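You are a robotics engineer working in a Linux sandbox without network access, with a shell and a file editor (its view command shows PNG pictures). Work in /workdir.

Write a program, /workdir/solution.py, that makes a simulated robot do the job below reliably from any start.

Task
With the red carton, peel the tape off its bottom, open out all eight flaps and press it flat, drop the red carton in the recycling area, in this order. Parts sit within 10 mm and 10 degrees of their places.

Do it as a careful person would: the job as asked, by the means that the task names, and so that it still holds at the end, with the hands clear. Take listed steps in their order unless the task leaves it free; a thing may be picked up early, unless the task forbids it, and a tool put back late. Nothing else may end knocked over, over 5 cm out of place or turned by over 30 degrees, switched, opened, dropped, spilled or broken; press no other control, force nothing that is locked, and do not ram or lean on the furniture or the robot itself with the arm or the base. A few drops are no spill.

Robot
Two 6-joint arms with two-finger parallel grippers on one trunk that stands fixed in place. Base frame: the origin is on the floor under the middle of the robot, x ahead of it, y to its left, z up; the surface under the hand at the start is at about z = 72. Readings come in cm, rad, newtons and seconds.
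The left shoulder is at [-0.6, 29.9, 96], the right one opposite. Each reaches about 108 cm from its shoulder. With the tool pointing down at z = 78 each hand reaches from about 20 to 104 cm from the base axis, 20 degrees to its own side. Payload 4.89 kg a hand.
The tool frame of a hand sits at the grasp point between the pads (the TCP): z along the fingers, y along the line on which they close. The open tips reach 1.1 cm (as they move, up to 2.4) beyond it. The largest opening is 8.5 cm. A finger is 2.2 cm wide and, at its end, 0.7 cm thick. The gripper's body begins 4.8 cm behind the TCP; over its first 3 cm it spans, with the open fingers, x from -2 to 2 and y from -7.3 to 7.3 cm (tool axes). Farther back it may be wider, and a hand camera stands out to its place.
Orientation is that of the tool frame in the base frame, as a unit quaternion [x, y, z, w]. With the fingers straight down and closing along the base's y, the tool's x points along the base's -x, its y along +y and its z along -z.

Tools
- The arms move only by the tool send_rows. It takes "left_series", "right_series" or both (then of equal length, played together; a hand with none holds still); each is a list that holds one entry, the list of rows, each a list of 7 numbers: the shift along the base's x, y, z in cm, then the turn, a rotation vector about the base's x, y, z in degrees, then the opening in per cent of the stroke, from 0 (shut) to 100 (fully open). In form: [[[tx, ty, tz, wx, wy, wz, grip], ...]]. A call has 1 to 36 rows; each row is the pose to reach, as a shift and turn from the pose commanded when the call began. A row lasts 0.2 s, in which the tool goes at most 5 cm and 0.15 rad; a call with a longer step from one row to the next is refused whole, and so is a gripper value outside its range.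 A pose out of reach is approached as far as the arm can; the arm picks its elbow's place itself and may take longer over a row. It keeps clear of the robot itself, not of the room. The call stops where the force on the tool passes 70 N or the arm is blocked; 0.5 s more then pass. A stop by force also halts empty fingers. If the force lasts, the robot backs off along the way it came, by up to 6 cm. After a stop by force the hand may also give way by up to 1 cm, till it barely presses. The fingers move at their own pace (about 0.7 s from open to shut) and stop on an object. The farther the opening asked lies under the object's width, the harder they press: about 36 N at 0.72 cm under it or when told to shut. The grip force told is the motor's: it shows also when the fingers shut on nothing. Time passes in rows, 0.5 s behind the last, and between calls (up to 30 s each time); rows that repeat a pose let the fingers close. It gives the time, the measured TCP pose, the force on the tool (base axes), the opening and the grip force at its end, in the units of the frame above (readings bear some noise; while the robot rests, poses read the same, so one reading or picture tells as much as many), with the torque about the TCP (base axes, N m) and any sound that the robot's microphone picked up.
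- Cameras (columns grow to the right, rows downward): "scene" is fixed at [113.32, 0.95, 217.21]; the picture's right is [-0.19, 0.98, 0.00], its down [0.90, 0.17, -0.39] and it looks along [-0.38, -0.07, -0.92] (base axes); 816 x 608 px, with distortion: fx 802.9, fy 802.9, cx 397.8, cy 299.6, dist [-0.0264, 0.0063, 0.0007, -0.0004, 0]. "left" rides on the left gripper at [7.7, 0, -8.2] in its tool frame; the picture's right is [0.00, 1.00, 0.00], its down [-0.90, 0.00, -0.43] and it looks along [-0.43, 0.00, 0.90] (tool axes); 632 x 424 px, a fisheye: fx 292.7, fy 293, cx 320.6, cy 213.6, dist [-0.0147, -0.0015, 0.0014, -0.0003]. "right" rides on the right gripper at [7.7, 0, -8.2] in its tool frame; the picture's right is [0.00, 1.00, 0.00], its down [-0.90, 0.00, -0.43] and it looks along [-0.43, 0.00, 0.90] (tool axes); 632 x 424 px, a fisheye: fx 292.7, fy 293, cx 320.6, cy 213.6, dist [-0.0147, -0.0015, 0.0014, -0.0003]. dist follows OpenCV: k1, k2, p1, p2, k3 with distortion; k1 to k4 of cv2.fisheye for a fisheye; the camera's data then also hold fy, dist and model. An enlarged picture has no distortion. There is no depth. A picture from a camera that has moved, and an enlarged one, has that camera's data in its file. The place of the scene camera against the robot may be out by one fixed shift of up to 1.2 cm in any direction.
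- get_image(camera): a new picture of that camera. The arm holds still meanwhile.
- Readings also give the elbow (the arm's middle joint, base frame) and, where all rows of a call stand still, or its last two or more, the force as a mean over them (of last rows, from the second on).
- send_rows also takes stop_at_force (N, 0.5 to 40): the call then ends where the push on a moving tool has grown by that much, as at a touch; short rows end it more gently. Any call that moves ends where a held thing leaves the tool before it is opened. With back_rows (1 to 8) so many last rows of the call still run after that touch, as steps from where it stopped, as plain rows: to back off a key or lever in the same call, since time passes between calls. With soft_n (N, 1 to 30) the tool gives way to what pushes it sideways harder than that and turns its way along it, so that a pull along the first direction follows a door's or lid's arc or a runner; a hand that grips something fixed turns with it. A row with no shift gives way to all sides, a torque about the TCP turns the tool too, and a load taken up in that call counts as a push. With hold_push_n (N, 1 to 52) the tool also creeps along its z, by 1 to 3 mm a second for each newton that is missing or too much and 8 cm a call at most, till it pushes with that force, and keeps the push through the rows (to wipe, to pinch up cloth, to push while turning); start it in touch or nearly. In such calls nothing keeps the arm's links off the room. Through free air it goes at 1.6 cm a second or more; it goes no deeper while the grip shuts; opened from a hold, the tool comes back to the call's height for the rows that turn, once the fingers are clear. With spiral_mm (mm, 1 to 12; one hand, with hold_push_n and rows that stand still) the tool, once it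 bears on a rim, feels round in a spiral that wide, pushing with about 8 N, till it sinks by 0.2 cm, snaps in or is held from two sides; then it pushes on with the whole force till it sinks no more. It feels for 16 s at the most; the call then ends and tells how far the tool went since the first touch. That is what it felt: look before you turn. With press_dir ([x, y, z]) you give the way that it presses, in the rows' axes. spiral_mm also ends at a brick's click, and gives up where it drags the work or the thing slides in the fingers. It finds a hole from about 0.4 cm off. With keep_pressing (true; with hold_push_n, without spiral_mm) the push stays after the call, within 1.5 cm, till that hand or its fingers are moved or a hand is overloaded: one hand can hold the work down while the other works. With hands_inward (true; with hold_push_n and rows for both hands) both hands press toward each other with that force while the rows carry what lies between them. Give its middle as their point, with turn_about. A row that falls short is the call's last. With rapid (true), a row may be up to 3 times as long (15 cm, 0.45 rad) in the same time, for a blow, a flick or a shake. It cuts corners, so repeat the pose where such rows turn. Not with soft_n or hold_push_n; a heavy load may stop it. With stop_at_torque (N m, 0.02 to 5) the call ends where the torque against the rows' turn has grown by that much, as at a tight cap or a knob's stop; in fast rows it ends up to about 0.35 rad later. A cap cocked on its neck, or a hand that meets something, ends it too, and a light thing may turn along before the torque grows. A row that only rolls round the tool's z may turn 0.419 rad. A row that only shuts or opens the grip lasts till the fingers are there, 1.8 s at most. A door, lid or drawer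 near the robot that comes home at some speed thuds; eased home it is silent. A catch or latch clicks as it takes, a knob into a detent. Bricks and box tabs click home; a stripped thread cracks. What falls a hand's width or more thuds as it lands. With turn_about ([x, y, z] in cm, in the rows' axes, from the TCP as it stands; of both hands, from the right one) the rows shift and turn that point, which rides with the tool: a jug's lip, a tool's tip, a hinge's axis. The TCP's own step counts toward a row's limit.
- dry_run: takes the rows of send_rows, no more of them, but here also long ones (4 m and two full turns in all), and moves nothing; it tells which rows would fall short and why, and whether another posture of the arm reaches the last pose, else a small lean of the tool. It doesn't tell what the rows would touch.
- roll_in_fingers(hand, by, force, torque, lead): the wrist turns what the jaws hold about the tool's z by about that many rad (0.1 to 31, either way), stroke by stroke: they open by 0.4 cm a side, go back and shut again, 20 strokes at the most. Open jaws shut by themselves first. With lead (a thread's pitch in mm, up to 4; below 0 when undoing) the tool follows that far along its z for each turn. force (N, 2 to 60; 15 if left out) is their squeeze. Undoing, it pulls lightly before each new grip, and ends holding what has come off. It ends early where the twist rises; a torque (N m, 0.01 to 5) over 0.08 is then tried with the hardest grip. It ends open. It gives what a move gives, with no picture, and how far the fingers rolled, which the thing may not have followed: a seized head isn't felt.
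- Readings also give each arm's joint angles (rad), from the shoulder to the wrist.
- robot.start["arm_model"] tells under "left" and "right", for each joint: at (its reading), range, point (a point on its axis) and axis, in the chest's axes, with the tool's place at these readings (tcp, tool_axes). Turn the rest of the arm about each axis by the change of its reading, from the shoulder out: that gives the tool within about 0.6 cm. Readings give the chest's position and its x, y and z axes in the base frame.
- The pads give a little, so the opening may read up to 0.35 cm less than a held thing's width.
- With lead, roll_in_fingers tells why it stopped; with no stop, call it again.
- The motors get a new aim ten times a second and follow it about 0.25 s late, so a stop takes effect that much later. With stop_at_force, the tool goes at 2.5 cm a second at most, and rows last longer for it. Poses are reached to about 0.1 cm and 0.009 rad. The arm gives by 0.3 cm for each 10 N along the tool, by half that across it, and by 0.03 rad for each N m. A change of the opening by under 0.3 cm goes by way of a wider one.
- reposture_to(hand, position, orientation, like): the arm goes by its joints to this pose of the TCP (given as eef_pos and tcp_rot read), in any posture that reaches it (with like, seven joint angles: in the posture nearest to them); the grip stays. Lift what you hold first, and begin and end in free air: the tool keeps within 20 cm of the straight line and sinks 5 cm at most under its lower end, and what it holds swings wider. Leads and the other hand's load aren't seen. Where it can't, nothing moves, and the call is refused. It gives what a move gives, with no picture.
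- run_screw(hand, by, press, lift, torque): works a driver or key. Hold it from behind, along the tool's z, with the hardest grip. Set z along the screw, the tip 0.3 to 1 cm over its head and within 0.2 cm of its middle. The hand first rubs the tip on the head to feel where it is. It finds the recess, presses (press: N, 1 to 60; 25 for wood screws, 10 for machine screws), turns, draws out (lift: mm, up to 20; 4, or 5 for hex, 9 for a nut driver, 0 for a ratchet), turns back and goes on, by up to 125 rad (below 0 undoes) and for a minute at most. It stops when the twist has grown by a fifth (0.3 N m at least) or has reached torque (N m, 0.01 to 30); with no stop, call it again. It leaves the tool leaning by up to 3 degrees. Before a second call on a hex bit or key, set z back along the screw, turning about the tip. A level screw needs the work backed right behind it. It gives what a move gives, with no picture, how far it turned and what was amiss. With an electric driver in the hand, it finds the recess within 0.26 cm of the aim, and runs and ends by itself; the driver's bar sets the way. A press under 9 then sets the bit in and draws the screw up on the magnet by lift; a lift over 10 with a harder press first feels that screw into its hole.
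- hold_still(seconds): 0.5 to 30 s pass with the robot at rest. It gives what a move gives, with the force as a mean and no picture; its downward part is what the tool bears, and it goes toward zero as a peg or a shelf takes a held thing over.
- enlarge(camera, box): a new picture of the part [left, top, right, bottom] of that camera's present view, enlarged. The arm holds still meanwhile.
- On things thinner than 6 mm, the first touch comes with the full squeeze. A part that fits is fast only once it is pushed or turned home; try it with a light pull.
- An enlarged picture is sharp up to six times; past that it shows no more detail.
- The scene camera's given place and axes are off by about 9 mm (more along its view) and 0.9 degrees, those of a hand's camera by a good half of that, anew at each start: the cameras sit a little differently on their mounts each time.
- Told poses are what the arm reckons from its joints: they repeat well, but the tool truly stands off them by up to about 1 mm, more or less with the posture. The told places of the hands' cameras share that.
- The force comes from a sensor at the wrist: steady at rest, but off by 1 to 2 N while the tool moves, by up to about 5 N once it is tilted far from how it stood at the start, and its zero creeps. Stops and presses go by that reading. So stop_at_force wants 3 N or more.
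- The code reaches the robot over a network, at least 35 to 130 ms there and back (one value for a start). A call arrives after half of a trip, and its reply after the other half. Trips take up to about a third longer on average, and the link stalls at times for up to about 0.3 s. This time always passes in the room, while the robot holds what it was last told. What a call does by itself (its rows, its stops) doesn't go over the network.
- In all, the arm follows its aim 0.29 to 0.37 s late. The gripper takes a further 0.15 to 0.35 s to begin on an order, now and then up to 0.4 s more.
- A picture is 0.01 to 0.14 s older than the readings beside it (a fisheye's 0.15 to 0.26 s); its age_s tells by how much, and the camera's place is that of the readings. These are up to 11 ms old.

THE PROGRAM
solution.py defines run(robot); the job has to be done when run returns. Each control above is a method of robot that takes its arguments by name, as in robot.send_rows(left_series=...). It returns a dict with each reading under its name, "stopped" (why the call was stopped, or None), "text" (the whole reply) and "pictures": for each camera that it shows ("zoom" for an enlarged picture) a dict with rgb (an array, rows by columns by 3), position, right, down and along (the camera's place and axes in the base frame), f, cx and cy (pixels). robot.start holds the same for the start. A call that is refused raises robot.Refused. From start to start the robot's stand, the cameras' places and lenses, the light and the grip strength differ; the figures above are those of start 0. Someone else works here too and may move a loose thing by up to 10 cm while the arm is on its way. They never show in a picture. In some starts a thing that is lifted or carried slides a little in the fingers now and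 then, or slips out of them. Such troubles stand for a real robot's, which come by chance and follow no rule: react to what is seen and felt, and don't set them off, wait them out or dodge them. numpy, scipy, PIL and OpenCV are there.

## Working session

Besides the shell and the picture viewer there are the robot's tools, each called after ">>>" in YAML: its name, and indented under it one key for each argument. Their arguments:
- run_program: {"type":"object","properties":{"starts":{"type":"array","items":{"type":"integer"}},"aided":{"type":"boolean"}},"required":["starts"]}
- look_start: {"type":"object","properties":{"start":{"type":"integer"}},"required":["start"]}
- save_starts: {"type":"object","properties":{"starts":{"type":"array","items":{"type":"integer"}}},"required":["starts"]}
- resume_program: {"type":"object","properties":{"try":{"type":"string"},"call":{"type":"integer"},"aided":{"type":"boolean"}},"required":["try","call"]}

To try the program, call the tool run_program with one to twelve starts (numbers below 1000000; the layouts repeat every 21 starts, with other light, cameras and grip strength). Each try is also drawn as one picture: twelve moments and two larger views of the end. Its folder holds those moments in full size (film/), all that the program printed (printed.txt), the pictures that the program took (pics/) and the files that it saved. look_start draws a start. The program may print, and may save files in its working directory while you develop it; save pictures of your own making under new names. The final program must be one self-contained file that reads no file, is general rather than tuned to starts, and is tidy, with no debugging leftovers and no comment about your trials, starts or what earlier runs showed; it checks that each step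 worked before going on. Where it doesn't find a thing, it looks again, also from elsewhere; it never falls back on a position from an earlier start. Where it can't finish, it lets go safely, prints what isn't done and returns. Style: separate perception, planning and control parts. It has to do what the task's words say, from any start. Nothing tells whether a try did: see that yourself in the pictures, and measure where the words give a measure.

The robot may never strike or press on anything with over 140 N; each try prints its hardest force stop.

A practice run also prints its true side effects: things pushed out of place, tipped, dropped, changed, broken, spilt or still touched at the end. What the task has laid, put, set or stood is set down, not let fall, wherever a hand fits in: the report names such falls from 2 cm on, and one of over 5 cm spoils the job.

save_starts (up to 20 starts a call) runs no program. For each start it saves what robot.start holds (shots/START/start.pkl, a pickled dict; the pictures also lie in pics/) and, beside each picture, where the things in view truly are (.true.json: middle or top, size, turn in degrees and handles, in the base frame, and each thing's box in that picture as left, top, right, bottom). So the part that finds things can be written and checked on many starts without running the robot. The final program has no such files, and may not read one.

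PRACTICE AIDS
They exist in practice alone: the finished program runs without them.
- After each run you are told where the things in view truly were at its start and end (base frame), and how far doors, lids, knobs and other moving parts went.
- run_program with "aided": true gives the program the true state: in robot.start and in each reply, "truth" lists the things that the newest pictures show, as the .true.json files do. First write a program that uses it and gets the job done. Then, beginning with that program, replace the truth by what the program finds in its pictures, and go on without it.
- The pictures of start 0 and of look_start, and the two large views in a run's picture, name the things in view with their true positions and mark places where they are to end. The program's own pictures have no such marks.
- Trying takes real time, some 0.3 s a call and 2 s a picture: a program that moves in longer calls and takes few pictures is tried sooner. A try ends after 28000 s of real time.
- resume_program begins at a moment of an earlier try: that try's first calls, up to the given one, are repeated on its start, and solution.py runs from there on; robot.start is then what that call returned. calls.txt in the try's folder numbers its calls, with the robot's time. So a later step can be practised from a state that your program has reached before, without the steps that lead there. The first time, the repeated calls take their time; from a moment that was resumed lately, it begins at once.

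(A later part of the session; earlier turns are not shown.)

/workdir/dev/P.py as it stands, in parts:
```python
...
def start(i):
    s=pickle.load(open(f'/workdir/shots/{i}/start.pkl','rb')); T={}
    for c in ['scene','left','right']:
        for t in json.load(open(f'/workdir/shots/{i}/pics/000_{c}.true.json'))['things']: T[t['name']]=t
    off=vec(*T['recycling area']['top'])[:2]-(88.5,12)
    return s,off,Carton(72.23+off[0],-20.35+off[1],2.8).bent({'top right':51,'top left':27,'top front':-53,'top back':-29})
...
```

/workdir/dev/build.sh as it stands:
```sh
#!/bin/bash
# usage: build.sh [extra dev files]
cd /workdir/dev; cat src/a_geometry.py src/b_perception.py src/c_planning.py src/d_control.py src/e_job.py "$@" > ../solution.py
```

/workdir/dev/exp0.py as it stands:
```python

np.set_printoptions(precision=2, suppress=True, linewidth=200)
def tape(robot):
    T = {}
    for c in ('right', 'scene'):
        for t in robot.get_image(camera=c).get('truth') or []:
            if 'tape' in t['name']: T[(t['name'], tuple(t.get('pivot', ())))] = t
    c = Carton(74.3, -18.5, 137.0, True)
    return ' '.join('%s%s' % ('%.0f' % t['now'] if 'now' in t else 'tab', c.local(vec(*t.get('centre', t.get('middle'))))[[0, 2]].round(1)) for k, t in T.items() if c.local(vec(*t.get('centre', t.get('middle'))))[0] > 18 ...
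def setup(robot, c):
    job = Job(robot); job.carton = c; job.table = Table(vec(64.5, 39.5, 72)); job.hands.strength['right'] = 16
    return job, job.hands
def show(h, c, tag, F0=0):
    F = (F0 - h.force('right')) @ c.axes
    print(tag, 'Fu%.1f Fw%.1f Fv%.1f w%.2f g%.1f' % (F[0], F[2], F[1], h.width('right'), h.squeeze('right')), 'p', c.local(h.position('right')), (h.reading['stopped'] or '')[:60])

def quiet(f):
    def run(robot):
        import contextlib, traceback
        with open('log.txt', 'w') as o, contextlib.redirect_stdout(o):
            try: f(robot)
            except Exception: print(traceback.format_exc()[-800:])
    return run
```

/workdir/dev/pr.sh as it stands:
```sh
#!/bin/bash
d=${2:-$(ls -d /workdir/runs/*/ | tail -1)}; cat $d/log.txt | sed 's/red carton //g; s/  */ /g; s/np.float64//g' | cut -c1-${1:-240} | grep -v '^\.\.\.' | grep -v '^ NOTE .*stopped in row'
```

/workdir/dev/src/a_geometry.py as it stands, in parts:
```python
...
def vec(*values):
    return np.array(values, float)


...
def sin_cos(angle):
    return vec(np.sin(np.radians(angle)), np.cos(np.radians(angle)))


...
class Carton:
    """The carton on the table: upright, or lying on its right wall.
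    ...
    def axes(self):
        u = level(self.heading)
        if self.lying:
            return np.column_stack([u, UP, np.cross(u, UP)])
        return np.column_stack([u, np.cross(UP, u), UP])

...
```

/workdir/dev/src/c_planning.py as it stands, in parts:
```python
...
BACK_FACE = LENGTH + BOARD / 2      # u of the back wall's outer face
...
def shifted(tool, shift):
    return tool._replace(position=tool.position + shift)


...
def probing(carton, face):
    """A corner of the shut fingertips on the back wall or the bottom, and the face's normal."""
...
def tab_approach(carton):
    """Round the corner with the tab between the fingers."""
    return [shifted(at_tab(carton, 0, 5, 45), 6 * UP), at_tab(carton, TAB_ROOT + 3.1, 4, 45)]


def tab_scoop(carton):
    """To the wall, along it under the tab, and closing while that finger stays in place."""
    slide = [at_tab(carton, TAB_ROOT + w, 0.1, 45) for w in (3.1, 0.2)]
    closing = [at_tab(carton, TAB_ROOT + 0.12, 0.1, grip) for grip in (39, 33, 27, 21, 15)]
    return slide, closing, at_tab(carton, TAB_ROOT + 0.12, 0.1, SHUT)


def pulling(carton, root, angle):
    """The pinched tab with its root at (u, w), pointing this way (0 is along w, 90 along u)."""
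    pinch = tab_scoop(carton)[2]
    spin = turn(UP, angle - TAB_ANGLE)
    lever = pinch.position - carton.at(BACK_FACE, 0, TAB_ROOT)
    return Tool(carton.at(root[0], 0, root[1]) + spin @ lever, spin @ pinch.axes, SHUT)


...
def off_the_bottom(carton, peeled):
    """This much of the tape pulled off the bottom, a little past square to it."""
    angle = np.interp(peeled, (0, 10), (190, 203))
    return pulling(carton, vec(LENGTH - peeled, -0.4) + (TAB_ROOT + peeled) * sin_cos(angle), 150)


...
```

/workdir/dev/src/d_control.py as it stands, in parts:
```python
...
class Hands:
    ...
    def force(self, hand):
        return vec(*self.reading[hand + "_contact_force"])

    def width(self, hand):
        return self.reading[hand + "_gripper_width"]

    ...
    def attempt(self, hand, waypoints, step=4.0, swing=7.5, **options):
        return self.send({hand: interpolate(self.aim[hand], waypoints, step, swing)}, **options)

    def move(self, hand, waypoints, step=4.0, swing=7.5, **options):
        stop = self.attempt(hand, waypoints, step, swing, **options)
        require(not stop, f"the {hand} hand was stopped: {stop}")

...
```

>>> resume_program:
  try: "028_start15"
  call: 43
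  aided: true

```text
start 15: the program ran to its end; ended at 110 s after 52 calls; force stops 0; side effects: red box left is still touched; red box tape is still touched; picture: runs/032_start15/film.png
truly, at the start (base frame, cm): red carton middle [64.0, -21.0, 80.8], turned -87.0 degrees; recycling area top [93.5, 12.0, 72.0], turned -90.0 degrees; red carton top front flap middle [60.2, -21.2, 91.9], turned to -53.3 degrees (shut 90.0, open 0.0); red carton top right flap middle [77.5, -26.3, 92.4], turned to 51.2 degrees (shut 90.0, open 0.0); red carton top left flap middle [76.9, -12.9, 93.7], turned to 27.4 degrees (shut 90.0, open 0.0); red carton side panel middle [77.7, -30.0, 80.8], turned to -0.0 degrees (shut 0.0, open 88.0); red carton far side panel middle [76.8, -10.8, 80.8], turned to 0.0 degrees (shut 0.0, open 88.0); red carton bottom front flap middle [68.8, -20.8, 72.5], turned to 89.9 degrees (shut 90.0, open 0.0); red carton top back flap middle [92.7, -19.7, 93.3], turned to -28.7 degrees (shut 90.0, open 0.0); green-marked carton top front flap middle [93.2, -44.0, 95.6], turned to -1.0 degrees (shut 90.0, open 0.0)
truly, at the end (base frame, cm): red carton middle [84.1, -27.5, 81.8], turned -142.0 degrees; recycling area top [93.5, 12.0, 72.0], turned -90.0 degrees; red carton tape length middle [57.6, -13.9, 81.8], turned to 95.2 degrees (shut 0.0, open 165.0); red carton tape length middle [59.7, -17.3, 81.8], turned to -34.3 degrees (shut 0.0, open 165.0); red carton far side panel middle [74.3, -18.5, 91.4], turned to -0.0 degrees (shut 0.0, open 88.0); red carton bottom back flap middle [62.7, -18.6, 81.8], turned to 93.1 degrees (shut 90.0, open 0.0); red carton end panel middle [64.6, -9.5, 81.8], turned to -0.0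 degrees (shut 0.0, open 88.0); red carton tape length middle [62.5, -19.9, 81.8], turned to 5.7 degrees (shut 0.0, open 165.0); red carton bottom left flap middle [68.4, -24.9, 86.7], turned to 88.2 degrees (shut 90.0, open 0.0); red carton top left flap middle [83.4, -8.7, 92.0], turned to -6.5 degrees (shut 90.0, open 0.0); red carton tape length middle [65.3, -22.5, 81.8], turned to -4.5 degrees (shut 0.0, open 165.0); red carton tape length middle [68.1, -25.1, 81.8], turned to 3.7 degrees (shut 0.0, open 165.0); red carton tape length middle [71.0, -27.8, 81.8], turned to -3.2 degrees (shut 0.0, open 165.0); red carton bottom right flap middle [68.4, -24.9, 76.9], turned to 88.2 degrees (shut 90.0, open 0.0); red carton top back flap middle [71.4, 1.3, 81.8], turned to -29.7 degrees (shut 90.0, open 0.0); red carton tape length middle [73.8, -30.4, 81.8], turned to 2.9 degrees (shut 0.0, open 165.0)
truly, parts that move: red carton top front flap turns from 90 (shut) to 0 (open) degrees: -53.3 at the start, -55.5 to -53.3 on the way, -55.4 at the end; red carton top right flap turns from 90 (shut) to 0 (open) degrees: 51.2 at the start, 50.4 to 51.2 on the way, 50.4 at the end; red carton top left flap turns from 90 (shut) to 0 (open) degrees: 27.4 at the start, -17.7 to 27.4 on the way, -6.5 at the end; red carton side panel turns from 0 (shut) to 88 (open) degrees: -0 at the start, -0 to -0 on the way, 0 at the end; red carton far side panel turns from 0 (shut) to 88 (open) degrees: 0 at the start, 0 to 0 on the way, -0 at the end; red carton bottom front flap turns from 90 (shut) to 0 (open) degrees: 89.9 at the start, 89.9 to 89.9 on the way, 89.9 at the end; red carton top back flap turns from 90 (shut) to 0 (open) degrees: -28.7 at the start, -29.9 to -28.7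 on the way, -29.7 at the end; green-marked carton top front flap turns from 90 (shut) to 0 (open) degrees: -1 at the start, -1 to -1 on the way, -1 at the end
```

```bash
cd /workdir/dev; ./pr.sh
```

```text
clamp Fu-1.9 Fw5.2 Fv-1.4 w0.03 g11.9 p [29.12 0.33 5.23] 
a0 r4.60 A-4.4 C-3.5 Fu-2.1 Fw5.2 Fv-0.9 w0.03 g11.7 p [28.92 0.34 3.14] 
 120[26.6 2.3] -90[24.7 0. ] -0[20.9 0. ]
a0 r4.62 A-4.7 C-3.0 Fu-2.6 Fw5.0 Fv-0.7 w0.03 g11.9 p [28.92 0.34 3.12] 
 120[26.6 2.3] -90[24.7 0. ] -0[20.9 0. ]
a3 r4.64 A-1.1 C-6.1 Fu2.3 Fw5.8 Fv-0.9 w0.03 g11.8 p [28.94 0.33 3.09] 
 120[26.7 2.3] -89[24.7 0. ] -1[20.9 0. ]
a6 r4.64 A4.3 C-7.5 Fu7.6 Fw3.9 Fv-0.8 w0.03 g12.0 p [28.96 0.34 3.02] 
 121[26.7 2.3] -88[24.7 0. ] -1[20.9 0. ]
a8 r4.67 A5.7 C-10.0 Fu10.4 Fw5.1 Fv-0.8 w0.09 g12.4 p [28.97 0.34 3.02] 
 121[26.7 2.3] -88[24.7 0. ] -1[20.9 0. ]
a10 r4.66 A8.7 C-11.7 Fu13.8 Fw4.6 Fv-0.6 w0.09 g12.2 p [28.96 0.34 2.98] 
 122[26.7 2.3] -88[24.7 0. ] -2[20.9 0. ]
a12 r4.64 A4.6 C-9.5 Fu9.3 Fw5.0 Fv-0.7 w0.09 g12.7 p [29.29 0.32 2.88] 
 120[26.9 2.3] -87[24.7 0.1] 4[20.8 0.1]
a14 r4.62 A6.2 C-9.0 Fu10.4 Fw3.5 Fv-0.7 w0.09 g12.0 p [29.37 0.33 2.8 ] 
 119[26.9 2.2] -85[24.7 0. ] 4[20.8 0.1]
a16 r4.62 A6.1 C-9.2 Fu10.5 Fw3.5 Fv-0.1 w0.09 g12.2 p [29.47 0.31 2.77] 
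 118[26.9 2.2] -84[24.7 0. ] 4[20.8 0.1]
a20 r4.62 A6.0 C-9.1 Fu10.4 Fw3.1 Fv-0.2 w0.09 g12.5 p [29.75 0.33 2.6 ] 
 116[27.1 2.1] -80[24.7 0. ] 4[20.9 0. ]
a25 r4.61 A6.2 C-8.2 Fu10.1 Fw1.9 Fv0.2 w0.03 g12.3 p [30.07 0.34 2.34] 
 113[27.4 2.1] -75[24.7 0. ] 5[20.9 0. ]
a30 r4.61 A6.7 C-7.6 Fu10.2 Fw0.6 Fv-0.3 w0.03 g12.5 p [30.41 0.32 2.08] 
 110[27.6 2. ] -69[24.7 0. ] 5[20.9 0. ]
a40 r4.61 A7.5 C-7.9 Fu10.8 Fw-0.7 Fv-0.3 w0.03 g12.1 p [30.82 0.32 1.56] 
 107[27.9 1.7] -61[24.7 -0.1] 5[20.9 -0.1]
a50 r4.60 A8.2 C-7.7 Fu11.0 Fw-2.3 Fv-0.3 w0.03 g12.4 p [31.21 0.33 0.91] 
 104[28.1 1.4] -53[24.7 -0.2] 5[20.9 -0.2]
a60 r4.58 A8.4 C-5.9 Fu9.3 Fw-4.3 Fv-0.1 w0.03 g12.2 p [31.59 0.31 0.19] 
 99[28.4 1.1] -43[24.7 -0.3] 6[20.9 -0.2]
a70 r4.58 A9.5 C-5.0 Fu8.6 Fw-6.5 Fv-0.5 w0.03 g11.7 p [31.77 0.32 -0.57] 
 95[28.6 0.8] -34[24.7 -0.3] 6[20.9 -0.3]
```

```bash
cd /workdir/dev; for s in 11 19 12; do grep -A1 -m1 'after square_up' ../runs/028_start$s/log.txt | cut -c1-100; done
cat > exp.py <<'EOF'
POSES = [(74.54, -18.48, 137.0), (74.01,-18.01,135.4), (72.83,-18.51,137.0), (68.76,-19.05,137.0)]
@quiet
def run(robot):
    p = vec(*robot.start['right_eef_pos'])
    cs = [Carton(*q, True) for q in POSES]
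    c = min(cs, key=lambda c: np.linalg.norm(shifted(probing(c, 'back')[0], 3 * c.axes[:, 0]).position - p)); print(c.x, c.y)
    job, h = setup(robot, c)
    slide, closing, pinch = tab_scoop(c)
    h.move("right", tab_approach(c)); F0 = h.force('right')
    h.move("right", slide[:1], 1.0); h.move("right", slide[1:] + closing, 0.4)
    h.move('right', [pinch] * 6); show(h, c, 'clamp', F0)
    pull = lambda: ((F0 - h.force("right")) @ c.axes)[[0, 2]]
    radius = 4.6
    for a in (0, 3, 6, 8, 10, 12, 14, 16, 20, 25, 30, *range(40, 191, 10)):
        tab = np.interp(a, (0, 50, 190), (120, 145, 150))
        h.attempt('right', [pulling(c, vec(BACK_FACE, -0.1) + radius * sin_cos(a), tab)] * 2, 0.5)
        show(h, c, 'a%d r%.2f A%.1f C%.1f' % (a, radius, pull() @ sin_cos(tab), pull() @ sin_cos(tab + 90)), F0)
        if a in (12, 20, 60, 120, 190): print('    ', tape(robot))
        wanted = 6 if a < 20 else np.clip(0.5 * pull() @ sin_cos(a + 90), 2, 6)
        radius += np.clip((wanted - pull() @ sin_cos(a)) / 45, -0.2, 0.2)
        if h.width('right') < 0.01: return
    for s in np.arange(1, 30, 1.5):
        h.attempt('right', [off_the_bottom(c, s)], 0.8); show(h, c, 's%.1f A%.1f C%.1f' % (s, pull() @ sin_cos(150), pull() @ sin_cos(240)), F0)
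        if h.width('right') < 0.01: return
EOF
./build.sh exp0.py exp.py
```

```text
## after square_up model (74.01,-18.01,135.4)L sh0 true (73.90,-17.70,137.0)L sh-0 tilt0 z72.0 Tf-54
44 t78 peel_tape/pinch_tab r[58.02 -5.45 82.12] F[-0.2 -1.5  0.5] w3.79 g0   
## after square_up model (72.83,-18.51,137.0)L sh0 true (72.60,-18.60,137.0)L sh-0 tilt0 z72.0 Tf-55
44 t79 peel_tape/pinch_tab r[56.47 -6.4  82.08] F[-0.5  1.8 -1.2] w3.80 g0   
## after square_up model (68.76,-19.05,137.0)L sh0 true (68.66,-19.15,137.0)L sh-0 tilt0 z72.0 Tb-30
44 t80 peel_tape/pinch_tab r[52.37 -6.87 82.15] F[-0.8 -0.6  1.5] w3.81 g0   
```

>>> resume_program:
  try: "028_start15"
  call: 43
  aided: true

```text
start 15: the program ran to its end; ended at 154 s after 61 calls; force stops 0; side effects: red box left is still touched; red box tape is still touched; picture: runs/033_start15/film.png
truly, at the start (base frame, cm): red carton middle [64.0, -21.0, 80.8], turned -87.0 degrees; recycling area top [93.5, 12.0, 72.0], turned -90.0 degrees; red carton top front flap middle [60.2, -21.2, 91.9], turned to -53.3 degrees (shut 90.0, open 0.0); red carton top right flap middle [77.5, -26.3, 92.4], turned to 51.2 degrees (shut 90.0, open 0.0); red carton top left flap middle [76.9, -12.9, 93.7], turned to 27.4 degrees (shut 90.0, open 0.0); red carton side panel middle [77.7, -30.0, 80.8], turned to -0.0 degrees (shut 0.0, open 88.0); red carton far side panel middle [76.8, -10.8, 80.8], turned to 0.0 degrees (shut 0.0, open 88.0); red carton bottom front flap middle [68.8, -20.8, 72.5], turned to 89.9 degrees (shut 90.0, open 0.0); red carton top back flap middle [92.7, -19.7, 93.3], turned to -28.7 degrees (shut 90.0, open 0.0); green-marked carton top front flap middle [93.2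, -44.0, 95.6], turned to -1.0 degrees (shut 90.0, open 0.0)
truly, at the end (base frame, cm): red carton middle [84.2, -27.6, 81.8], turned 138.0 degrees; recycling area top [93.5, 12.0, 72.0], turned -90.0 degrees; red carton tape middle [67.3, -68.4, 81.7], turned 82.0 degrees; red carton tape length middle [69.2, -65.9, 81.7], turned to -53.9 degrees (shut 0.0, open 165.0); red carton far side panel middle [74.5, -18.7, 91.4], turned to -0.7 degrees (shut 0.0, open 88.0); red carton tape length middle [70.7, -62.0, 81.7], turned to 2.0 degrees (shut 0.0, open 165.0); red carton tape length middle [72.1, -58.4, 81.7], turned to 1.4 degrees (shut 0.0, open 165.0); red carton bottom left flap middle [68.3, -25.4, 86.7], turned to 83.8 degrees (shut 90.0, open 0.0); red carton end panel middle [64.6, -9.7, 81.8], turned to 0.6 degrees (shut 0.0, open 88.0); red carton top left flap middle [83.6, -8.9, 90.8], turned to 7.6 degrees (shut 90.0, open 0.0); red carton bottom back flap middle [62.7, -18.9, 81.7], turned to 91.4 degrees (shut 90.0, open 0.0); red carton tape length middle [73.6, -54.9, 81.7], turned to 0.3 degrees (shut 0.0, open 165.0); red carton top back flap middle [71.4, 1.1, 81.8], turned to -29.4 degrees (shut 90.0, open 0.0); red carton tape length middle [75.1, -51.4, 81.7], turned to 1.3 degrees (shut 0.0, open 165.0); red carton bottom right flap middle [68.2, -25.3, 76.9], turned to 83.7 degrees (shut 90.0, open 0.0); red carton bottom front flap middle [75.2, -30.4, 81.8], turned to 91.7 degrees (shut 90.0, open 0.0)
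truly, parts that move: red carton top front flap turns from 90 (shut) to 0 (open) degrees: -53.3 at the start, -55.5 to -53.3 on the way, -55.4 at the end; red carton top right flap turns from 90 (shut) to 0 (open) degrees: 51.2 at the start, 48.4 to 51.2 on the way, 48.4 at the end; red carton top left flap turns from 90 (shut) to 0 (open) degrees: 27.4 at the start, -17.7 to 27.4 on the way, 7.6 at the end; red carton side panel turns from 0 (shut) to 88 (open) degrees: -0 at the start, -0.7 to -0 on the way, -0.6 at the end; red carton far side panel turns from 0 (shut) to 88 (open) degrees: 0 at the start, -0.7 to 0 on the way, -0.7 at the end; red carton bottom front flap turns from 90 (shut) to 0 (open) degrees: 89.9 at the start, 89.9 to 91.7 on the way, 91.7 at the end; red carton top back flap turns from 90 (shut) to 0 (open) degrees: -28.7 at the start, -29.9 to -28.7 on the way, -29.4 at the end; green-marked carton top front flap turns from 90 (shut) to 0 (open) degrees: -1 at the start, -1 to -1 on the way, -1 at the end
```

>>> resume_program:
  try: "028_start11"
  call: 43
  aided: true

```text
start 11: the program ran to its end; ended at 150 s after 61 calls; force stops 0; side effects: red box left is still touched; red box tape is still touched; picture: runs/034_start11/film.png
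truly, at the start (base frame, cm): red carton middle [64.0, -21.0, 80.8], turned -87.0 degrees; recycling area top [93.5, 12.0, 72.0], turned -90.0 degrees; red carton top front flap middle [60.2, -21.2, 91.9], turned to -53.3 degrees (shut 90.0, open 0.0); red carton top right flap middle [77.5, -26.3, 92.4], turned to 51.2 degrees (shut 90.0, open 0.0); red carton top left flap middle [76.9, -12.9, 93.7], turned to 27.4 degrees (shut 90.0, open 0.0); red carton side panel middle [77.7, -30.0, 80.8], turned to -0.0 degrees (shut 0.0, open 88.0); red carton bottom front flap middle [68.8, -20.8, 72.5], turned to 89.9 degrees (shut 90.0, open 0.0)
truly, at the end (base frame, cm): red carton middle [83.7, -26.9, 81.8], turned 137.0 degrees; recycling area top [93.5, 12.0, 72.0], turned -90.0 degrees; red carton tape middle [65.5, -67.8, 81.8], turned 77.0 degrees; red carton tape length middle [67.5, -65.3, 81.8], turned to -53.5 degrees (shut 0.0, open 165.0); red carton far side panel middle [74.1, -17.9, 91.4], turned to -0.7 degrees (shut 0.0, open 88.0); red carton tape length middle [68.8, -61.4, 81.8], turned to -5.0 degrees (shut 0.0, open 165.0); red carton tape length middle [69.9, -57.7, 81.7], turned to -1.1 degrees (shut 0.0, open 165.0); red carton end panel middle [64.3, -8.9, 81.8], turned to 0.7 degrees (shut 0.0, open 88.0); red carton bottom left flap middle [67.9, -24.6, 86.7], turned to 84.0 degrees (shut 90.0, open 0.0); red carton top left flap middle [83.2, -8.2, 90.6], turned to 10.0 degrees (shut 90.0, open 0.0); red carton bottom back flap middle [62.4, -17.9, 81.7], turned to 93.3 degrees (shut 90.0, open 0.0); red carton tape length middle [70.9, -54.0, 81.7], turned to 1.2 degrees (shut 0.0, open 165.0); red carton top back flap middle [71.2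, 1.9, 81.8], turned to -28.9 degrees (shut 90.0, open 0.0); red carton tape length middle [72.1, -50.3, 81.7], turned to 4.5 degrees (shut 0.0, open 165.0); red carton bottom right flap middle [67.7, -24.4, 76.9], turned to 83.9 degrees (shut 90.0, open 0.0); red carton bottom front flap middle [74.8, -29.5, 81.9], turned to 93.9 degrees (shut 90.0, open 0.0)
truly, parts that move: red carton top front flap turns from 90 (shut) to 0 (open) degrees: -53.3 at the start, -54.6 to -53.3 on the way, -54.4 at the end; red carton top right flap turns from 90 (shut) to 0 (open) degrees: 51.2 at the start, 48 to 51.4 on the way, 48 at the end; red carton top left flap turns from 90 (shut) to 0 (open) degrees: 27.4 at the start, -89.7 to 27.4 on the way, 10 at the end; red carton side panel turns from 0 (shut) to 88 (open) degrees: -0 at the start, -0 to -0 on the way, 0 at the end; red carton bottom front flap turns from 90 (shut) to 0 (open) degrees: 89.9 at the start, 89.7 to 94.3 on the way, 93.9 at the end; red carton top back flap turns from 90 (shut) to 0 (open) degrees: -28.7 at the start, -29.4 to -28.7 on the way, -28.9 at the end; red carton far side panel turns from 0 (shut) to 88 (open) degrees: 0 at the start, -0.7 to 0 on the way, -0.7 at the end; green-marked carton top front flap turns from 90 (shut) to 0 (open) degrees: -1 at the start, -1 to -1 on the way, -1 at the end
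```

```bash
cd /workdir/dev; for d in ../runs/033* ../runs/034*; do ./pr.sh 110 $d | sed 's/ p \[.*\]//; s/Fv[-0-9.]* //'; done
```

```text
74.54 -18.48
clamp Fu-1.9 Fw5.2 w0.03 g11.9 
a0 r4.60 A-4.4 C-3.3 Fu-2.2 Fw5.0 w0.03 g11.7 
a3 r4.62 A-1.1 C-6.0 Fu2.2 Fw5.7 w0.03 g12.2 
a6 r4.63 A3.6 C-7.6 Fu7.1 Fw4.4 w0.03 g12.4 
a8 r4.64 A5.7 C-10.5 Fu10.6 Fw5.5 w0.09 g11.7 
a10 r4.62 A8.3 C-11.2 Fu13.3 Fw4.4 w0.09 g11.5 
a12 r4.61 A4.5 C-8.0 Fu8.4 Fw3.8 w0.09 g12.6 
 119[26.9 2.3] -87[24.7 0.1] 4[20.8 0.1]
a14 r4.62 A6.4 C-8.7 Fu10.4 Fw3.1 w0.03 g12.5 
a16 r4.63 A5.8 C-9.3 Fu10.3 Fw3.8 w0.09 g12.3 
a20 r4.62 A6.9 C-8.7 Fu10.8 Fw2.2 w0.09 g12.5 
 116[27.1 2.1] -80[24.7 0. ] 4[20.9 0. ]
a25 r4.60 A5.7 C-8.0 Fu9.6 Fw2.0 w0.09 g12.0 
a30 r4.55 A7.6 C-7.9 Fu11.0 Fw0.2 w0.03 g11.4 
a40 r4.53 A7.8 C-7.2 Fu10.5 Fw-1.3 w0.03 g12.3 
a50 r4.50 A8.0 C-6.1 Fu9.6 Fw-3.1 w0.03 g12.2 
a60 r4.48 A9.6 C-3.6 Fu8.5 Fw-5.9 w0.03 g12.0 
 96[28.4 1.1] -45[24.7 -0.3] 6[20.9 -0.3]
a70 r4.48 A10.1 C-1.2 Fu6.7 Fw-7.6 w0.03 g11.8 
a80 r4.51 A9.2 C3.1 Fu2.6 Fw-9.4 w0.03 g11.9 
a90 r4.59 A8.6 C4.0 Fu1.4 Fw-9.4 w0.03 g11.6 
a100 r4.67 A6.7 C6.4 Fu-1.7 Fw-9.1 w0.03 g12.2 
a110 r4.77 A4.6 C6.2 Fu-2.6 Fw-7.2 w0.03 g11.5 
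a120 r4.86 A1.4 C6.8 Fu-4.9 Fw-4.8 w0.03 g11.9 
 37[28.8 -1.2] 18[24.7 -0.3] 5[20.9 -0.3]
a130 r4.97 A1.9 C4.4 Fu-2.7 Fw-3.9 w0.03 g12.2 
a140 r5.02 A1.8 C2.6 Fu-1.3 Fw-2.9 w0.03 g12.6 
a150 r5.03 A1.8 C0.5 Fu0.5 Fw-1.8 w0.03 g12.1 
a160 r5.03 A2.0 C1.1 Fu0.1 Fw-2.3 w0.03 g11.6 
a170 r5.03 A2.1 C1.3 Fu0.0 Fw-2.5 w0.03 g11.6 
a180 r5.02 A1.4 C1.7 Fu-0.7 Fw-2.1 w0.03 g12.1 
a190 r5.02 A1.8 C2.8 Fu-1.5 Fw-3.0 w0.03 g12.1 
 -41[26.2 -2.6] 100[24.7 -0.3] 2[20.9 -0.2]
s1.0 A6.6 C11.0 Fu-6.2 Fw-11.2 w0.09 g12.4 
s2.5 A3.7 C11.3 Fu-8.0 Fw-8.8 w0.09 g11.8 
s4.0 A4.8 C11.6 Fu-7.6 Fw-10.0 w0.09 g12.3 
s5.5 A5.6 C11.6 Fu-7.2 Fw-10.7 w0.09 g12.0 
s7.0 A4.6 C11.5 Fu-7.7 Fw-9.7 w0.09 g12.1 
s8.5 A5.1 C8.3 Fu-4.6 Fw-8.6 w0.03 g12.0 
s10.0 A4.9 C11.4 Fu-7.4 Fw-10.0 w0.09 g11.5 
s11.5 A5.0 C12.0 Fu-7.8 Fw-10.3 w0.09 g12.3 
s13.0 A6.5 C11.6 Fu-6.8 Fw-11.4 w0.09 g11.8 
s14.5 A5.5 C12.2 Fu-7.8 Fw-10.9 w0.09 g12.3 
s16.0 A6.2 C11.8 Fu-7.1 Fw-11.3 w0.09 g12.2 
s17.5 A6.0 C11.7 Fu-7.1 Fw-11.0 w0.09 g12.3 
s19.0 A5.8 C11.6 Fu-7.2 Fw-10.8 w0.09 g12.5 
s20.5 A1.9 C4.1 Fu-2.6 Fw-3.7 w0.03 g11.7 
s22.0 A5.5 C11.6 Fu-7.3 Fw-10.6 w0.09 g11.8 
s23.5 A5.2 C11.4 Fu-7.3 Fw-10.2 w0.09 g11.8 
s25.0 A-0.4 C0.4 Fu-0.6 Fw0.1 w0.03 g12.0 
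s26.5 A-0.4 C0.2 Fu-0.4 Fw0.3 w0.03 g11.8 
s28.0 A-0.4 C1.1 Fu-1.1 Fw-0.2 w0.03 g11.8 
s29.5 A0.1 C0.6 Fu-0.5 Fw-0.4 w0.03 g12.0 
74.01 -18.01
clamp Fu-1.7 Fw3.9 w0.04 g13.4 
a0 r4.60 A-5.7 C-3.9 Fu-3.0 Fw6.2 w0.04 g13.4 
a3 r4.60 A-0.5 C-6.5 Fu2.9 Fw5.8 w0.04 g13.2 
a6 r4.60 A5.0 C-6.1 Fu7.5 Fw2.4 w0.04 g13.0 
a8 r4.66 A5.6 C-10.2 Fu10.3 Fw5.3 w0.08 g13.1 
a10 r4.64 A9.3 C-10.3 Fu13.6 Fw3.1 w0.08 g12.8 
a12 r4.66 A5.6 C-10.5 Fu10.7 Fw5.2 w0.08 g12.9 
 tab[28.9 4.2] 118[27.7 2.6] -87[25.6 0.4] 4[21.8 0.4]
a14 r4.63 A6.8 C-9.4 Fu11.1 Fw3.4 w0.08 g13.2 
a16 r4.63 A6.4 C-9.7 Fu11.0 Fw3.8 w0.08 g12.9 
a20 r4.62 A7.4 C-9.8 Fu12.0 Fw2.8 w0.08 g12.9 
 114[28. 2.5] -80[25.6 0.4] 4[21.8 0.3]
a25 r4.58 A7.1 C-8.8 Fu11.2 Fw1.7 w0.08 g13.2 
a30 r4.55 A7.8 C-8.3 Fu11.4 Fw0.3 w0.04 g13.1 
a40 r4.52 A8.8 C-8.6 Fu12.2 Fw-1.3 w0.08 g13.4 
a50 r4.48 A9.3 C-7.3 Fu11.3 Fw-3.5 w0.04 g13.2 
a60 r4.45 A10.5 C-4.9 Fu10.0 Fw-5.8 w0.04 g13.5 
 94[29.2 1.4] -44[25.6 0. ] 6[21.8 0. ]
a70 r4.43 A11.9 C-2.1 Fu8.5 Fw-8.6 w0.04 g12.8 
a80 r4.44 A10.9 C0.9 Fu5.3 Fw-9.6 w0.04 g13.0 
a90 r4.48 A10.3 C4.2 Fu2.2 Fw-10.9 w0.04 g13.0 
a100 r4.55 A8.4 C5.6 Fu-0.1 Fw-10.0 w0.04 g13.1 
a110 r4.62 A5.9 C7.1 Fu-2.8 Fw-8.8 w0.08 g13.3 
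a120 r4.72 A3.1 C6.6 Fu-3.8 Fw-6.2 w0.04 g13.5 
 38[29.6 -0.7] 16[25.6 0. ] 5[21.8 0. ]
a130 r4.80 A0.8 C6.1 Fu-4.7 Fw-3.9 w0.04 g12.8 
a140 r4.89 A0.2 C3.0 Fu-2.5 Fw-1.8 w0.04 g13.2 
a150 r4.94 A2.0 C0.5 Fu0.6 Fw-2.0 w0.04 g13.2 
a160 r4.94 A1.8 C1.0 Fu0.1 Fw-2.1 w0.04 g12.2 
a170 r4.95 A1.8 C1.2 Fu-0.1 Fw-2.1 w0.04 g12.8 
a180 r4.94 A1.7 C1.5 Fu-0.5 Fw-2.2 w0.04 g12.7 
a190 r4.94 A1.9 C1.7 Fu-0.5 Fw-2.5 w0.04 g12.9 
 -40[27.1 -2.1] 98[25.6 0.2] 2[21.7 0.1]
s1.0 A7.6 C10.4 Fu-5.2 Fw-11.8 w0.08 g12.6 
s2.5 A5.3 C12.0 Fu-7.8 Fw-10.6 w0.08 g12.5 
s4.0 A5.9 C12.2 Fu-7.6 Fw-11.2 w0.08 g13.5 
s5.5 A7.6 C12.0 Fu-6.6 Fw-12.6 w0.08 g13.3 
s7.0 A6.7 C11.8 Fu-6.8 Fw-11.6 w0.08 g12.4 
s8.5 A7.4 C9.8 Fu-4.8 Fw-11.3 w0.08 g13.8 
s10.0 A6.8 C12.0 Fu-7.0 Fw-11.9 w0.08 g13.1 
s11.5 A6.4 C12.4 Fu-7.6 Fw-11.8 w0.08 g13.2 
s13.0 A7.3 C11.8 Fu-6.6 Fw-12.2 w0.08 g13.1 
s14.5 A6.4 C12.2 Fu-7.4 Fw-11.6 w0.08 g13.1 
s16.0 A3.7 C5.7 Fu-3.1 Fw-6.0 w0.04 g12.5 
s17.5 A7.2 C12.4 Fu-7.2 Fw-12.4 w0.08 g13.2 
s19.0 A7.3 C12.3 Fu-7.0 Fw-12.5 w0.08 g12.7 
s20.5 A3.6 C6.1 Fu-3.4 Fw-6.2 w0.04 g13.0 
s22.0 A6.6 C12.1 Fu-7.1 Fw-11.8 w0.08 g12.4 
s23.5 A7.3 C11.9 Fu-6.6 Fw-12.3 w0.08 g12.8 
s25.0 A0.9 C1.1 Fu-0.5 Fw-1.3 w0.04 g12.8 
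s26.5 A0.6 C0.9 Fu-0.5 Fw-0.9 w0.04 g12.9 
s28.0 A0.9 C0.6 Fu-0.1 Fw-1.1 w0.04 g13.2 
s29.5 A1.1 C0.9 Fu-0.3 Fw-1.4 w0.04 g13.4 
```

```bash
cd /workdir/dev; sed -i 's/\[0\] > 18)/[0] > -10)/' exp0.py
cat > exp.py <<'EOF'
@quiet
def run(robot):
    c = Carton(74.54, -18.48, 137.0, True); job, h = setup(robot, c)
    slide, closing, pinch = tab_scoop(c)
    h.move("right", tab_approach(c)); F0 = h.force('right')
    h.move("right", slide[:1], 1.0); h.move("right", slide[1:] + closing, 0.4)
    h.move('right', [pinch] * 6); show(h, c, 'clamp', F0)
    pull = lambda: ((F0 - h.force("right")) @ c.axes)[[0, 2]]
    def release():
        print('  held', tape(robot))
        h.attempt('right', [h.aim['right']._replace(grip=70)] * 8); robot.hold_still(seconds=2); print('  free', tape(robot))
        h.attempt('right', [h.aim['right']._replace(grip=0)] * 8); show(h, c, 'regrip', F0); print('  held', tape(robot))
    radius = 4.6
    for a in (0, 6, 10, 14, 20, 30, *range(40, 191, 10)):
        tab = np.interp(a, (0, 50, 190), (120, 145, 150))
        h.attempt('right', [pulling(c, vec(BACK_FACE, -0.1) + radius * sin_cos(a), tab)] * 2, 0.5)
        show(h, c, 'a%d r%.2f A%.1f C%.1f' % (a, radius, pull() @ sin_cos(tab), pull() @ sin_cos(tab + 90)), F0)
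        wanted = 6 if a < 20 else np.clip(0.5 * pull() @ sin_cos(a + 90), 2, 6)
        radius += np.clip((wanted - pull() @ sin_cos(a)) / 45, -0.2, 0.2)
        if a in (70, 150): release()
        if h.width('right') < 0.01: return
    for s in (4, 8, 12, 16, 20):
        h.attempt('right', [off_the_bottom(c, s)], 0.8); show(h, c, 's%.1f A%.1f C%.1f' % (s, pull() @ sin_cos(150), pull() @ sin_cos(240)), F0)
        if s in (8, 16): release()
        if h.width('right') < 0.01: return
EOF
./build.sh exp0.py exp.py
```

```text
(no output)
```

>>> resume_program:
  try: "028_start15"
  call: 43
  aided: true

```text
start 15: the program ran to its end; ended at 171 s after 67 calls; force stops 0; side effects: red box left is still touched; red box tape was forced against its lock; picture: runs/035_start15/film.png
truly, at the start (base frame, cm): red carton middle [64.0, -21.0, 80.8], turned -87.0 degrees; recycling area top [93.5, 12.0, 72.0], turned -90.0 degrees; red carton top front flap middle [60.2, -21.2, 91.9], turned to -53.3 degrees (shut 90.0, open 0.0); red carton top right flap middle [77.5, -26.3, 92.4], turned to 51.2 degrees (shut 90.0, open 0.0); red carton top left flap middle [76.9, -12.9, 93.7], turned to 27.4 degrees (shut 90.0, open 0.0); red carton side panel middle [77.7, -30.0, 80.8], turned to -0.0 degrees (shut 0.0, open 88.0); red carton far side panel middle [76.8, -10.8, 80.8], turned to 0.0 degrees (shut 0.0, open 88.0); red carton bottom front flap middle [68.8, -20.8, 72.5], turned to 89.9 degrees (shut 90.0, open 0.0); red carton top back flap middle [92.7, -19.7, 93.3], turned to -28.7 degrees (shut 90.0, open 0.0); green-marked carton top front flap middle [93.2, -44.0, 95.6], turned to -1.0 degrees (shut 90.0, open 0.0)
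truly, at the end (base frame, cm): red carton middle [84.1, -27.5, 81.8], turned 154.0 degrees; recycling area top [93.5, 12.0, 72.0], turned -90.0 degrees; red carton far side panel middle [74.4, -18.6, 91.4], turned to -0.0 degrees (shut 0.0, open 88.0); red carton tape middle [73.1, -44.7, 81.7], turned 157.0 degrees; red carton tape length middle [71.7, -41.6, 81.7], turned to -21.5 degrees (shut 0.0, open 165.0); red carton bottom left flap middle [68.5, -24.9, 86.7], turned to 89.8 degrees (shut 90.0, open 0.0); red carton tape length middle [69.5, -38.0, 81.7], turned to 4.9 degrees (shut 0.0, open 165.0); red carton end panel middle [64.6, -9.7, 81.8], turned to 0.0 degrees (shut 0.0, open 88.0); red carton top left flap middle [83.4, -8.8, 90.4], turned to 13.1 degrees (shut 90.0, open 0.0); red carton bottom back flap middle [62.7, -18.7, 81.8], turned to 92.4 degrees (shut 90.0, open 0.0); red carton tape length middle [68.0, -34.5, 81.7], turned to 8.9 degrees (shut 0.0, open 165.0); red carton tape length middle [71.2, -27.7, 81.8], turned to 84.3 degrees (shut 0.0, open 165.0); red carton tape length middle [67.1, -30.8, 81.7], turned to 12.9 degrees (shut 0.0, open 165.0); red carton top back flap middle [71.4, 1.2, 81.8], turned to -29.3 degrees (shut 90.0, open 0.0); red carton bottom right flap middle [68.5, -24.9, 76.9], turned to 89.8 degrees (shut 90.0, open 0.0); red carton bottom front flap middle [75.2, -30.2, 81.8], turned to 93.1 degrees (shut 90.0, open 0.0)
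truly, parts that move: red carton top front flap turns from 90 (shut) to 0 (open) degrees: -53.3 at the start, -55.5 to -53.3 on the way, -55 at the end; red carton top right flap turns from 90 (shut) to 0 (open) degrees: 51.2 at the start, 47.9 to 51.2 on the way, 47.9 at the end; red carton top left flap turns from 90 (shut) to 0 (open) degrees: 27.4 at the start, -17.7 to 27.4 on the way, 13.1 at the end; red carton side panel turns from 0 (shut) to 88 (open) degrees: -0 at the start, -0 to -0 on the way, -0 at the end; red carton far side panel turns from 0 (shut) to 88 (open) degrees: 0 at the start, 0 to 0 on the way, -0 at the end; red carton bottom front flap turns from 90 (shut) to 0 (open) degrees: 89.9 at the start, 89.9 to 93.1 on the way, 93.1 at the end; red carton top back flap turns from 90 (shut) to 0 (open) degrees: -28.7 at the start, -29.9 to -28.7 on the way, -29.3 at the end; green-marked carton top front flap turns from 90 (shut) to 0 (open) degrees: -1 at the start, -1 to -1 on the way, -1 at the end
```

```bash
cd /workdir/dev; ./pr.sh 200 | sed 's/ p \[.*\]//; s/Fv[-0-9.]* //'
```

```text
clamp Fu-1.9 Fw5.2 w0.03 g11.9 
a0 r4.60 A-4.4 C-3.5 Fu-2.1 Fw5.2 w0.03 g11.7 
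a6 r4.62 A3.6 C-6.8 Fu6.7 Fw3.7 w0.09 g12.0 
a10 r4.65 A8.9 C-10.8 Fu13.5 Fw3.7 w0.09 g11.2 
a14 r4.65 A5.9 C-9.5 Fu10.5 Fw4.0 w0.09 g11.9 
a20 r4.64 A6.3 C-8.8 Fu10.4 Fw2.7 w0.09 g11.9 
a30 r4.61 A6.2 C-8.7 Fu10.6 Fw1.8 w0.09 g11.9 
a40 r4.55 A7.4 C-7.9 Fu10.8 Fw-0.6 w0.03 g12.4 
a50 r4.50 A8.3 C-6.1 Fu9.7 Fw-3.3 w0.03 g12.1 
a60 r4.48 A10.1 C-4.0 Fu9.1 Fw-6.0 w0.03 g12.2 
a70 r4.48 A10.1 C-0.2 Fu5.9 Fw-8.2 w0.03 g11.6 
 held 87[28.5 0.7] -36[24.7 -0.4] 6[20.9 -0.3] -5[17. -0.3] 4[13.2 -0.3] -3[ 9.4 -0.3] 3[ 5.6 -0.3] 87[28.5 0.7]
 free tab[30.9 1.5] 96[28.5 1.3] -35[24.7 -0.1] 0[20.8 -0.1] -0[17. -0.1] 0[13.2 -0. ] -0[ 9.4 -0. ]
regrip Fu-2.7 Fw-0.9 w0.03 g12.2 
 held 92[28.5 1.1] -35[24.7 -0.2] -1[20.9 -0.2] 1[17. -0.2] -1[13.2 -0.2] 1[ 9.4 -0.2] -1[ 5.5 -0.1]
a80 r4.53 A9.8 C2.7 Fu3.2 Fw-9.6 w0.03 g11.8 
a90 r4.60 A8.5 C6.7 Fu-0.9 Fw-10.8 w0.09 g11.6 
a100 r4.74 A6.8 C7.2 Fu-2.3 Fw-9.6 w0.09 g11.7 
a110 r4.87 A2.9 C9.8 Fu-6.7 Fw-7.7 w0.09 g12.6 
a120 r5.05 A0.9 C8.1 Fu-6.4 Fw-5.1 w0.09 g11.8 
a130 r5.20 A0.7 C5.5 Fu-4.3 Fw-3.5 w0.09 g12.0 
a140 r5.29 A0.8 C2.8 Fu-2.0 Fw-2.1 w0.03 g11.6 
a150 r5.32 A1.3 C0.8 Fu-0.0 Fw-1.5 w0.03 g12.0 
 held 56[24.7 -0.2] 2[20.9 -0.2] -2[17. -0.2] 1[13.2 -0.2] -1[ 9.3 -0.1] 1[ 5.5 -0.1]
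 free tab[29.7 -5. ] 2[27.8 -2. ] 57[24.7 -0.1] 0[20.8 -0.1] -0[9.3 0. ]
regrip Fu-0.2 Fw0.2 w0.03 g12.5 
 held 59[24.7 -0.1] 0[20.8 -0.1] -0[17. -0.1] 0[13.2 -0. ] -0[9.3 0. ] 0[5.5 0. ]
a160 r5.34 A-0.4 C0.2 Fu-0.4 Fw0.2 w0.03 g12.3 
a170 r5.39 A-0.1 C1.1 Fu-1.0 Fw-0.5 w0.03 g12.3 
a180 r5.43 A1.0 C1.5 Fu-0.8 Fw-1.6 w0.03 g11.8 
a190 r5.44 A0.5 C1.9 Fu-1.4 Fw-1.4 w0.03 g12.0 
s4.0 A2.4 C11.8 Fu-9.1 Fw-8.0 w0.20 g13.2 
s8.0 A3.3 C11.6 Fu-8.4 Fw-8.7 w0.20 g13.6 
 held tab[ 14.8 -12. ] -60[15.6 -9.2] 0[18.2 -5.8] -5[ 9.3 -0.3]
 free tab[ 14.7 -11.7] -50[16. -8.8] 8[18.6 -5.4] 79[17. -0.1] -0[13.1 -0.1] 0[ 9.2 -0. ] -0[ 5.4 -0. ] 79[17. -0.1]
regrip Fu-2.0 Fw-1.8 w0.03 g11.7 
 held tab[ 14.9 -11.7] -66[15.7 -8.9] 0[18.3 -5.6] -3[ 9.2 -0.2]
s12.0 A4.4 C11.8 Fu-8.1 Fw-9.7 w0.24 g13.6 
s16.0 A5.1 C11.7 Fu-7.6 Fw-10.3 w0.24 g13.5 
 held tab[ 3. -19.2] -53[ 3.9 -16.1] 0[ 6.1 -12.6] -0[ 8.2 -9.3] -0[10.3 -6.1]
 free tab[ 5.3 -19.6] -37[ 6.6 -16.6] 15[ 8.6 -13. ] 5[ 9.9 -9.4] -1[11. -5.6] -0[ 1.6 -0. ]
regrip Fu-0.6 Fw0.3 w0.03 g11.2 
 held tab[ 2.8 -18.1] -65[ 3.6 -15.2] 1[ 6. -11.8] 2[ 8.3 -8.7] -1[10.4 -5.5]
s20.0 A-0.7 C-0.3 Fu-0.1 Fw0.8 w0.00 g15.6 stopped in row 5 (right hand): the held thing left the tool;
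```

```bash
cd /workdir/dev; awk '{printf "%s:%s:%s ", $1,$2,substr($4,1,4)}' ../runs/035_start15/calls.txt | cut -d' ' -f44-; echo; echo 'def run(robot): pass' > exp.py; ./build.sh exp.py
```

```text
44:80.3:send 45:81.9:send 46:85.2:send 47:87.2:send 48:89.5:send 49:90.7:send 50:91.8:send 51:93.0:send 52:94.1:send 53:95.5:send 54:96.8:send 55:98.2:send 56:99.6:send 57:100.9:send 58:101.0:get_ 59:101.0:get_ 60:105.8:send 61:108.3:hold 62:108.4:get_ 63:108.5:get_ 64:111.7:send 65:111.7:get_ 66:111.8:get_ 67:113.2:send 68:114.5:send 69:115.8:send 70:117.2:send 71:118.5:send 72:119.9:send 73:121.4:send 74:122.8:send 75:122.8:get_ 76:122.9:get_ 77:126.3:send 78:128.9:hold 79:128.9:get_ 80:129.0:get_ 81:132.4:send 82:132.4:get_ 83:132.5:get_ 84:133.9:send 85:135.2:send 86:136.6:send 87:137.9:send 88:140.2:send 89:142.8:send 90:142.9:get_ 91:142.9:get_ 92:147.5:send 93:150.1:hold 94:150.1:get_ 95:150.2:get_ 96:153.4:send 97:153.4:get_ 98:153.5:get_ 99:156.1:send 100:158.7:send 101:158.7:get_ 102:158.8:get_ 103:163.3:send 104:165.8:hold 105:165.9:get_ 106:166.0:get_ 107:169.3:send 108:169.4:get_ 109:169.5:get_ 110:170.9:send 
```

>>> resume_program:
  try: "035_start15"
  call: 102

```text
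start 15: the program ran to its end; ended at 159 s after 0 calls; force stops 0; side effects: red box left is still touched; red box tape is still touched; red box tape was forced against its lock; picture: runs/036_start15/film.png
truly, at the start (base frame, cm): red carton middle [64.0, -21.0, 80.8], turned -87.0 degrees; recycling area top [93.5, 12.0, 72.0], turned -90.0 degrees; red carton top front flap middle [60.2, -21.2, 91.9], turned to -53.3 degrees (shut 90.0, open 0.0); red carton top right flap middle [77.5, -26.3, 92.4], turned to 51.2 degrees (shut 90.0, open 0.0); red carton top left flap middle [76.9, -12.9, 93.7], turned to 27.4 degrees (shut 90.0, open 0.0); red carton side panel middle [77.7, -30.0, 80.8], turned to -0.0 degrees (shut 0.0, open 88.0); red carton far side panel middle [76.8, -10.8, 80.8], turned to 0.0 degrees (shut 0.0, open 88.0); red carton bottom front flap middle [68.8, -20.8, 72.5], turned to 89.9 degrees (shut 90.0, open 0.0); red carton top back flap middle [92.7, -19.7, 93.3], turned to -28.7 degrees (shut 90.0, open 0.0); green-marked carton top front flap middle [93.2, -44.0, 95.6], turned to -1.0 degrees (shut 90.0, open 0.0)
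truly, at the end (base frame, cm): red carton middle [84.1, -27.5, 81.8], turned 165.0 degrees; recycling area top [93.5, 12.0, 72.0], turned -90.0 degrees; red carton tape middle [62.7, -45.9, 81.9], turned 98.0 degrees; red carton tape length middle [64.2, -43.1, 81.9], turned to -52.7 degrees (shut 0.0, open 165.0); red carton far side panel middle [74.4, -18.5, 91.4], turned to -0.0 degrees (shut 0.0, open 88.0); red carton tape length middle [64.9, -39.0, 81.9], turned to 0.0 degrees (shut 0.0, open 165.0); red carton tape length middle [65.6, -35.2, 81.8], turned to -0.0 degrees (shut 0.0, open 165.0); red carton bottom left flap middle [68.4, -25.1, 86.7], turned to 86.9 degrees (shut 90.0, open 0.0); red carton end panel middle [64.6, -9.6, 81.8], turned to 0.0 degrees (shut 0.0, open 88.0); red carton top left flap middle [83.4, -8.7, 90.7], turned to 9.2 degrees (shut 90.0, open 0.0); red carton bottom back flap middle [62.7, -18.7, 81.8], turned to 92.6 degrees (shut 90.0, open 0.0); red carton tape length middle [66.3, -31.4, 81.8], turned to 0.0 degrees (shut 0.0, open 165.0); red carton top back flap middle [71.3, 1.2, 81.8], turned to -29.4 degrees (shut 90.0, open 0.0); red carton bottom right flap middle [68.4, -25.1, 76.9], turned to 86.9 degrees (shut 90.0, open 0.0); red carton top right flap middle [82.4, -9.9, 75.7], turned to 48.2 degrees (shut 90.0, open 0.0); red carton side panel middle [74.4, -18.5, 72.1], turned to -0.0 degrees (shut 0.0, open 88.0)
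truly, parts that move: red carton top front flap turns from 90 (shut) to 0 (open) degrees: -53.3 at the start, -55.5 to -53.3 on the way, -55 at the end; red carton top right flap turns from 90 (shut) to 0 (open) degrees: 51.2 at the start, 48.2 to 51.2 on the way, 48.2 at the end; red carton top left flap turns from 90 (shut) to 0 (open) degrees: 27.4 at the start, -17.7 to 27.4 on the way, 9.2 at the end; red carton side panel turns from 0 (shut) to 88 (open) degrees: -0 at the start, -0 to -0 on the way, -0 at the end; red carton far side panel turns from 0 (shut) to 88 (open) degrees: 0 at the start, 0 to 0 on the way, -0 at the end; red carton bottom front flap turns from 90 (shut) to 0 (open) degrees: 89.9 at the start, 89.9 to 89.9 on the way, 89.9 at the end; red carton top back flap turns from 90 (shut) to 0 (open) degrees: -28.7 at the start, -29.9 to -28.7 on the way, -29.4 at the end; green-marked carton top front flap turns from 90 (shut) to 0 (open) degrees: -1 at the start, -1 to -1 on the way, -1 at the end
```

>>> resume_program:
  try: "035_start15"
  call: 87

```text
start 15: the program ran to its end; ended at 138 s after 0 calls; force stops 0; side effects: red box left is still touched; red box tape is still touched; picture: runs/037_start15/film.png
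truly, at the start (base frame, cm): red carton middle [64.0, -21.0, 80.8], turned -87.0 degrees; recycling area top [93.5, 12.0, 72.0], turned -90.0 degrees; red carton top front flap middle [60.2, -21.2, 91.9], turned to -53.3 degrees (shut 90.0, open 0.0); red carton top right flap middle [77.5, -26.3, 92.4], turned to 51.2 degrees (shut 90.0, open 0.0); red carton top left flap middle [76.9, -12.9, 93.7], turned to 27.4 degrees (shut 90.0, open 0.0); red carton side panel middle [77.7, -30.0, 80.8], turned to -0.0 degrees (shut 0.0, open 88.0); red carton far side panel middle [76.8, -10.8, 80.8], turned to 0.0 degrees (shut 0.0, open 88.0); red carton bottom front flap middle [68.8, -20.8, 72.5], turned to 89.9 degrees (shut 90.0, open 0.0); red carton top back flap middle [92.7, -19.7, 93.3], turned to -28.7 degrees (shut 90.0, open 0.0); green-marked carton top front flap middle [93.2, -44.0, 95.6], turned to -1.0 degrees (shut 90.0, open 0.0)
truly, at the end (base frame, cm): red carton middle [84.1, -27.5, 81.8], turned -171.0 degrees; recycling area top [93.5, 12.0, 72.0], turned -90.0 degrees; red carton tape length middle [57.3, -18.1, 81.8], turned to -45.4 degrees (shut 0.0, open 165.0); red carton far side panel middle [74.4, -18.5, 91.4], turned to -0.0 degrees (shut 0.0, open 88.0); red carton tape length middle [59.8, -17.3, 81.8], turned to 104.6 degrees (shut 0.0, open 165.0); red carton tape length middle [62.6, -19.9, 81.8], turned to 1.9 degrees (shut 0.0, open 165.0); red carton bottom back flap middle [62.7, -18.6, 81.8], turned to 92.8 degrees (shut 90.0, open 0.0); red carton tape length middle [65.4, -22.5, 81.8], turned to -1.7 degrees (shut 0.0, open 165.0); red carton bottom left flap middle [68.4, -24.9, 86.7], turned to 88.6 degrees (shut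 90.0, open 0.0); red carton end panel middle [64.6, -9.6, 81.8], turned to 0.0 degrees (shut 0.0, open 88.0); red carton top left flap middle [83.5, -8.7, 91.3], turned to 1.7 degrees (shut 90.0, open 0.0); red carton tape length middle [68.2, -25.1, 81.8], turned to 1.5 degrees (shut 0.0, open 165.0); red carton bottom right flap middle [68.4, -24.9, 76.9], turned to 88.6 degrees (shut 90.0, open 0.0); red carton tape length middle [71.0, -27.7, 81.8], turned to -1.4 degrees (shut 0.0, open 165.0); red carton top back flap middle [71.4, 1.2, 81.8], turned to -29.5 degrees (shut 90.0, open 0.0); red carton tape length middle [73.9, -30.4, 81.8], turned to 1.4 degrees (shut 0.0, open 165.0)
truly, parts that move: red carton top front flap turns from 90 (shut) to 0 (open) degrees: -53.3 at the start, -55.5 to -53.3 on the way, -55.1 at the end; red carton top right flap turns from 90 (shut) to 0 (open) degrees: 51.2 at the start, 48.9 to 51.2 on the way, 48.9 at the end; red carton top left flap turns from 90 (shut) to 0 (open) degrees: 27.4 at the start, -17.7 to 27.4 on the way, 1.7 at the end; red carton side panel turns from 0 (shut) to 88 (open) degrees: -0 at the start, -0 to -0 on the way, -0 at the end; red carton far side panel turns from 0 (shut) to 88 (open) degrees: 0 at the start, 0 to 0 on the way, -0 at the end; red carton bottom front flap turns from 90 (shut) to 0 (open) degrees: 89.9 at the start, 89.9 to 89.9 on the way, 89.9 at the end; red carton top back flap turns from 90 (shut) to 0 (open) degrees: -28.7 at the start, -29.9 to -28.7 on the way, -29.5 at the end; green-marked carton top front flap turns from 90 (shut) to 0 (open) degrees: -1 at the start, -1 to -1 on the way, -1 at the end
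```

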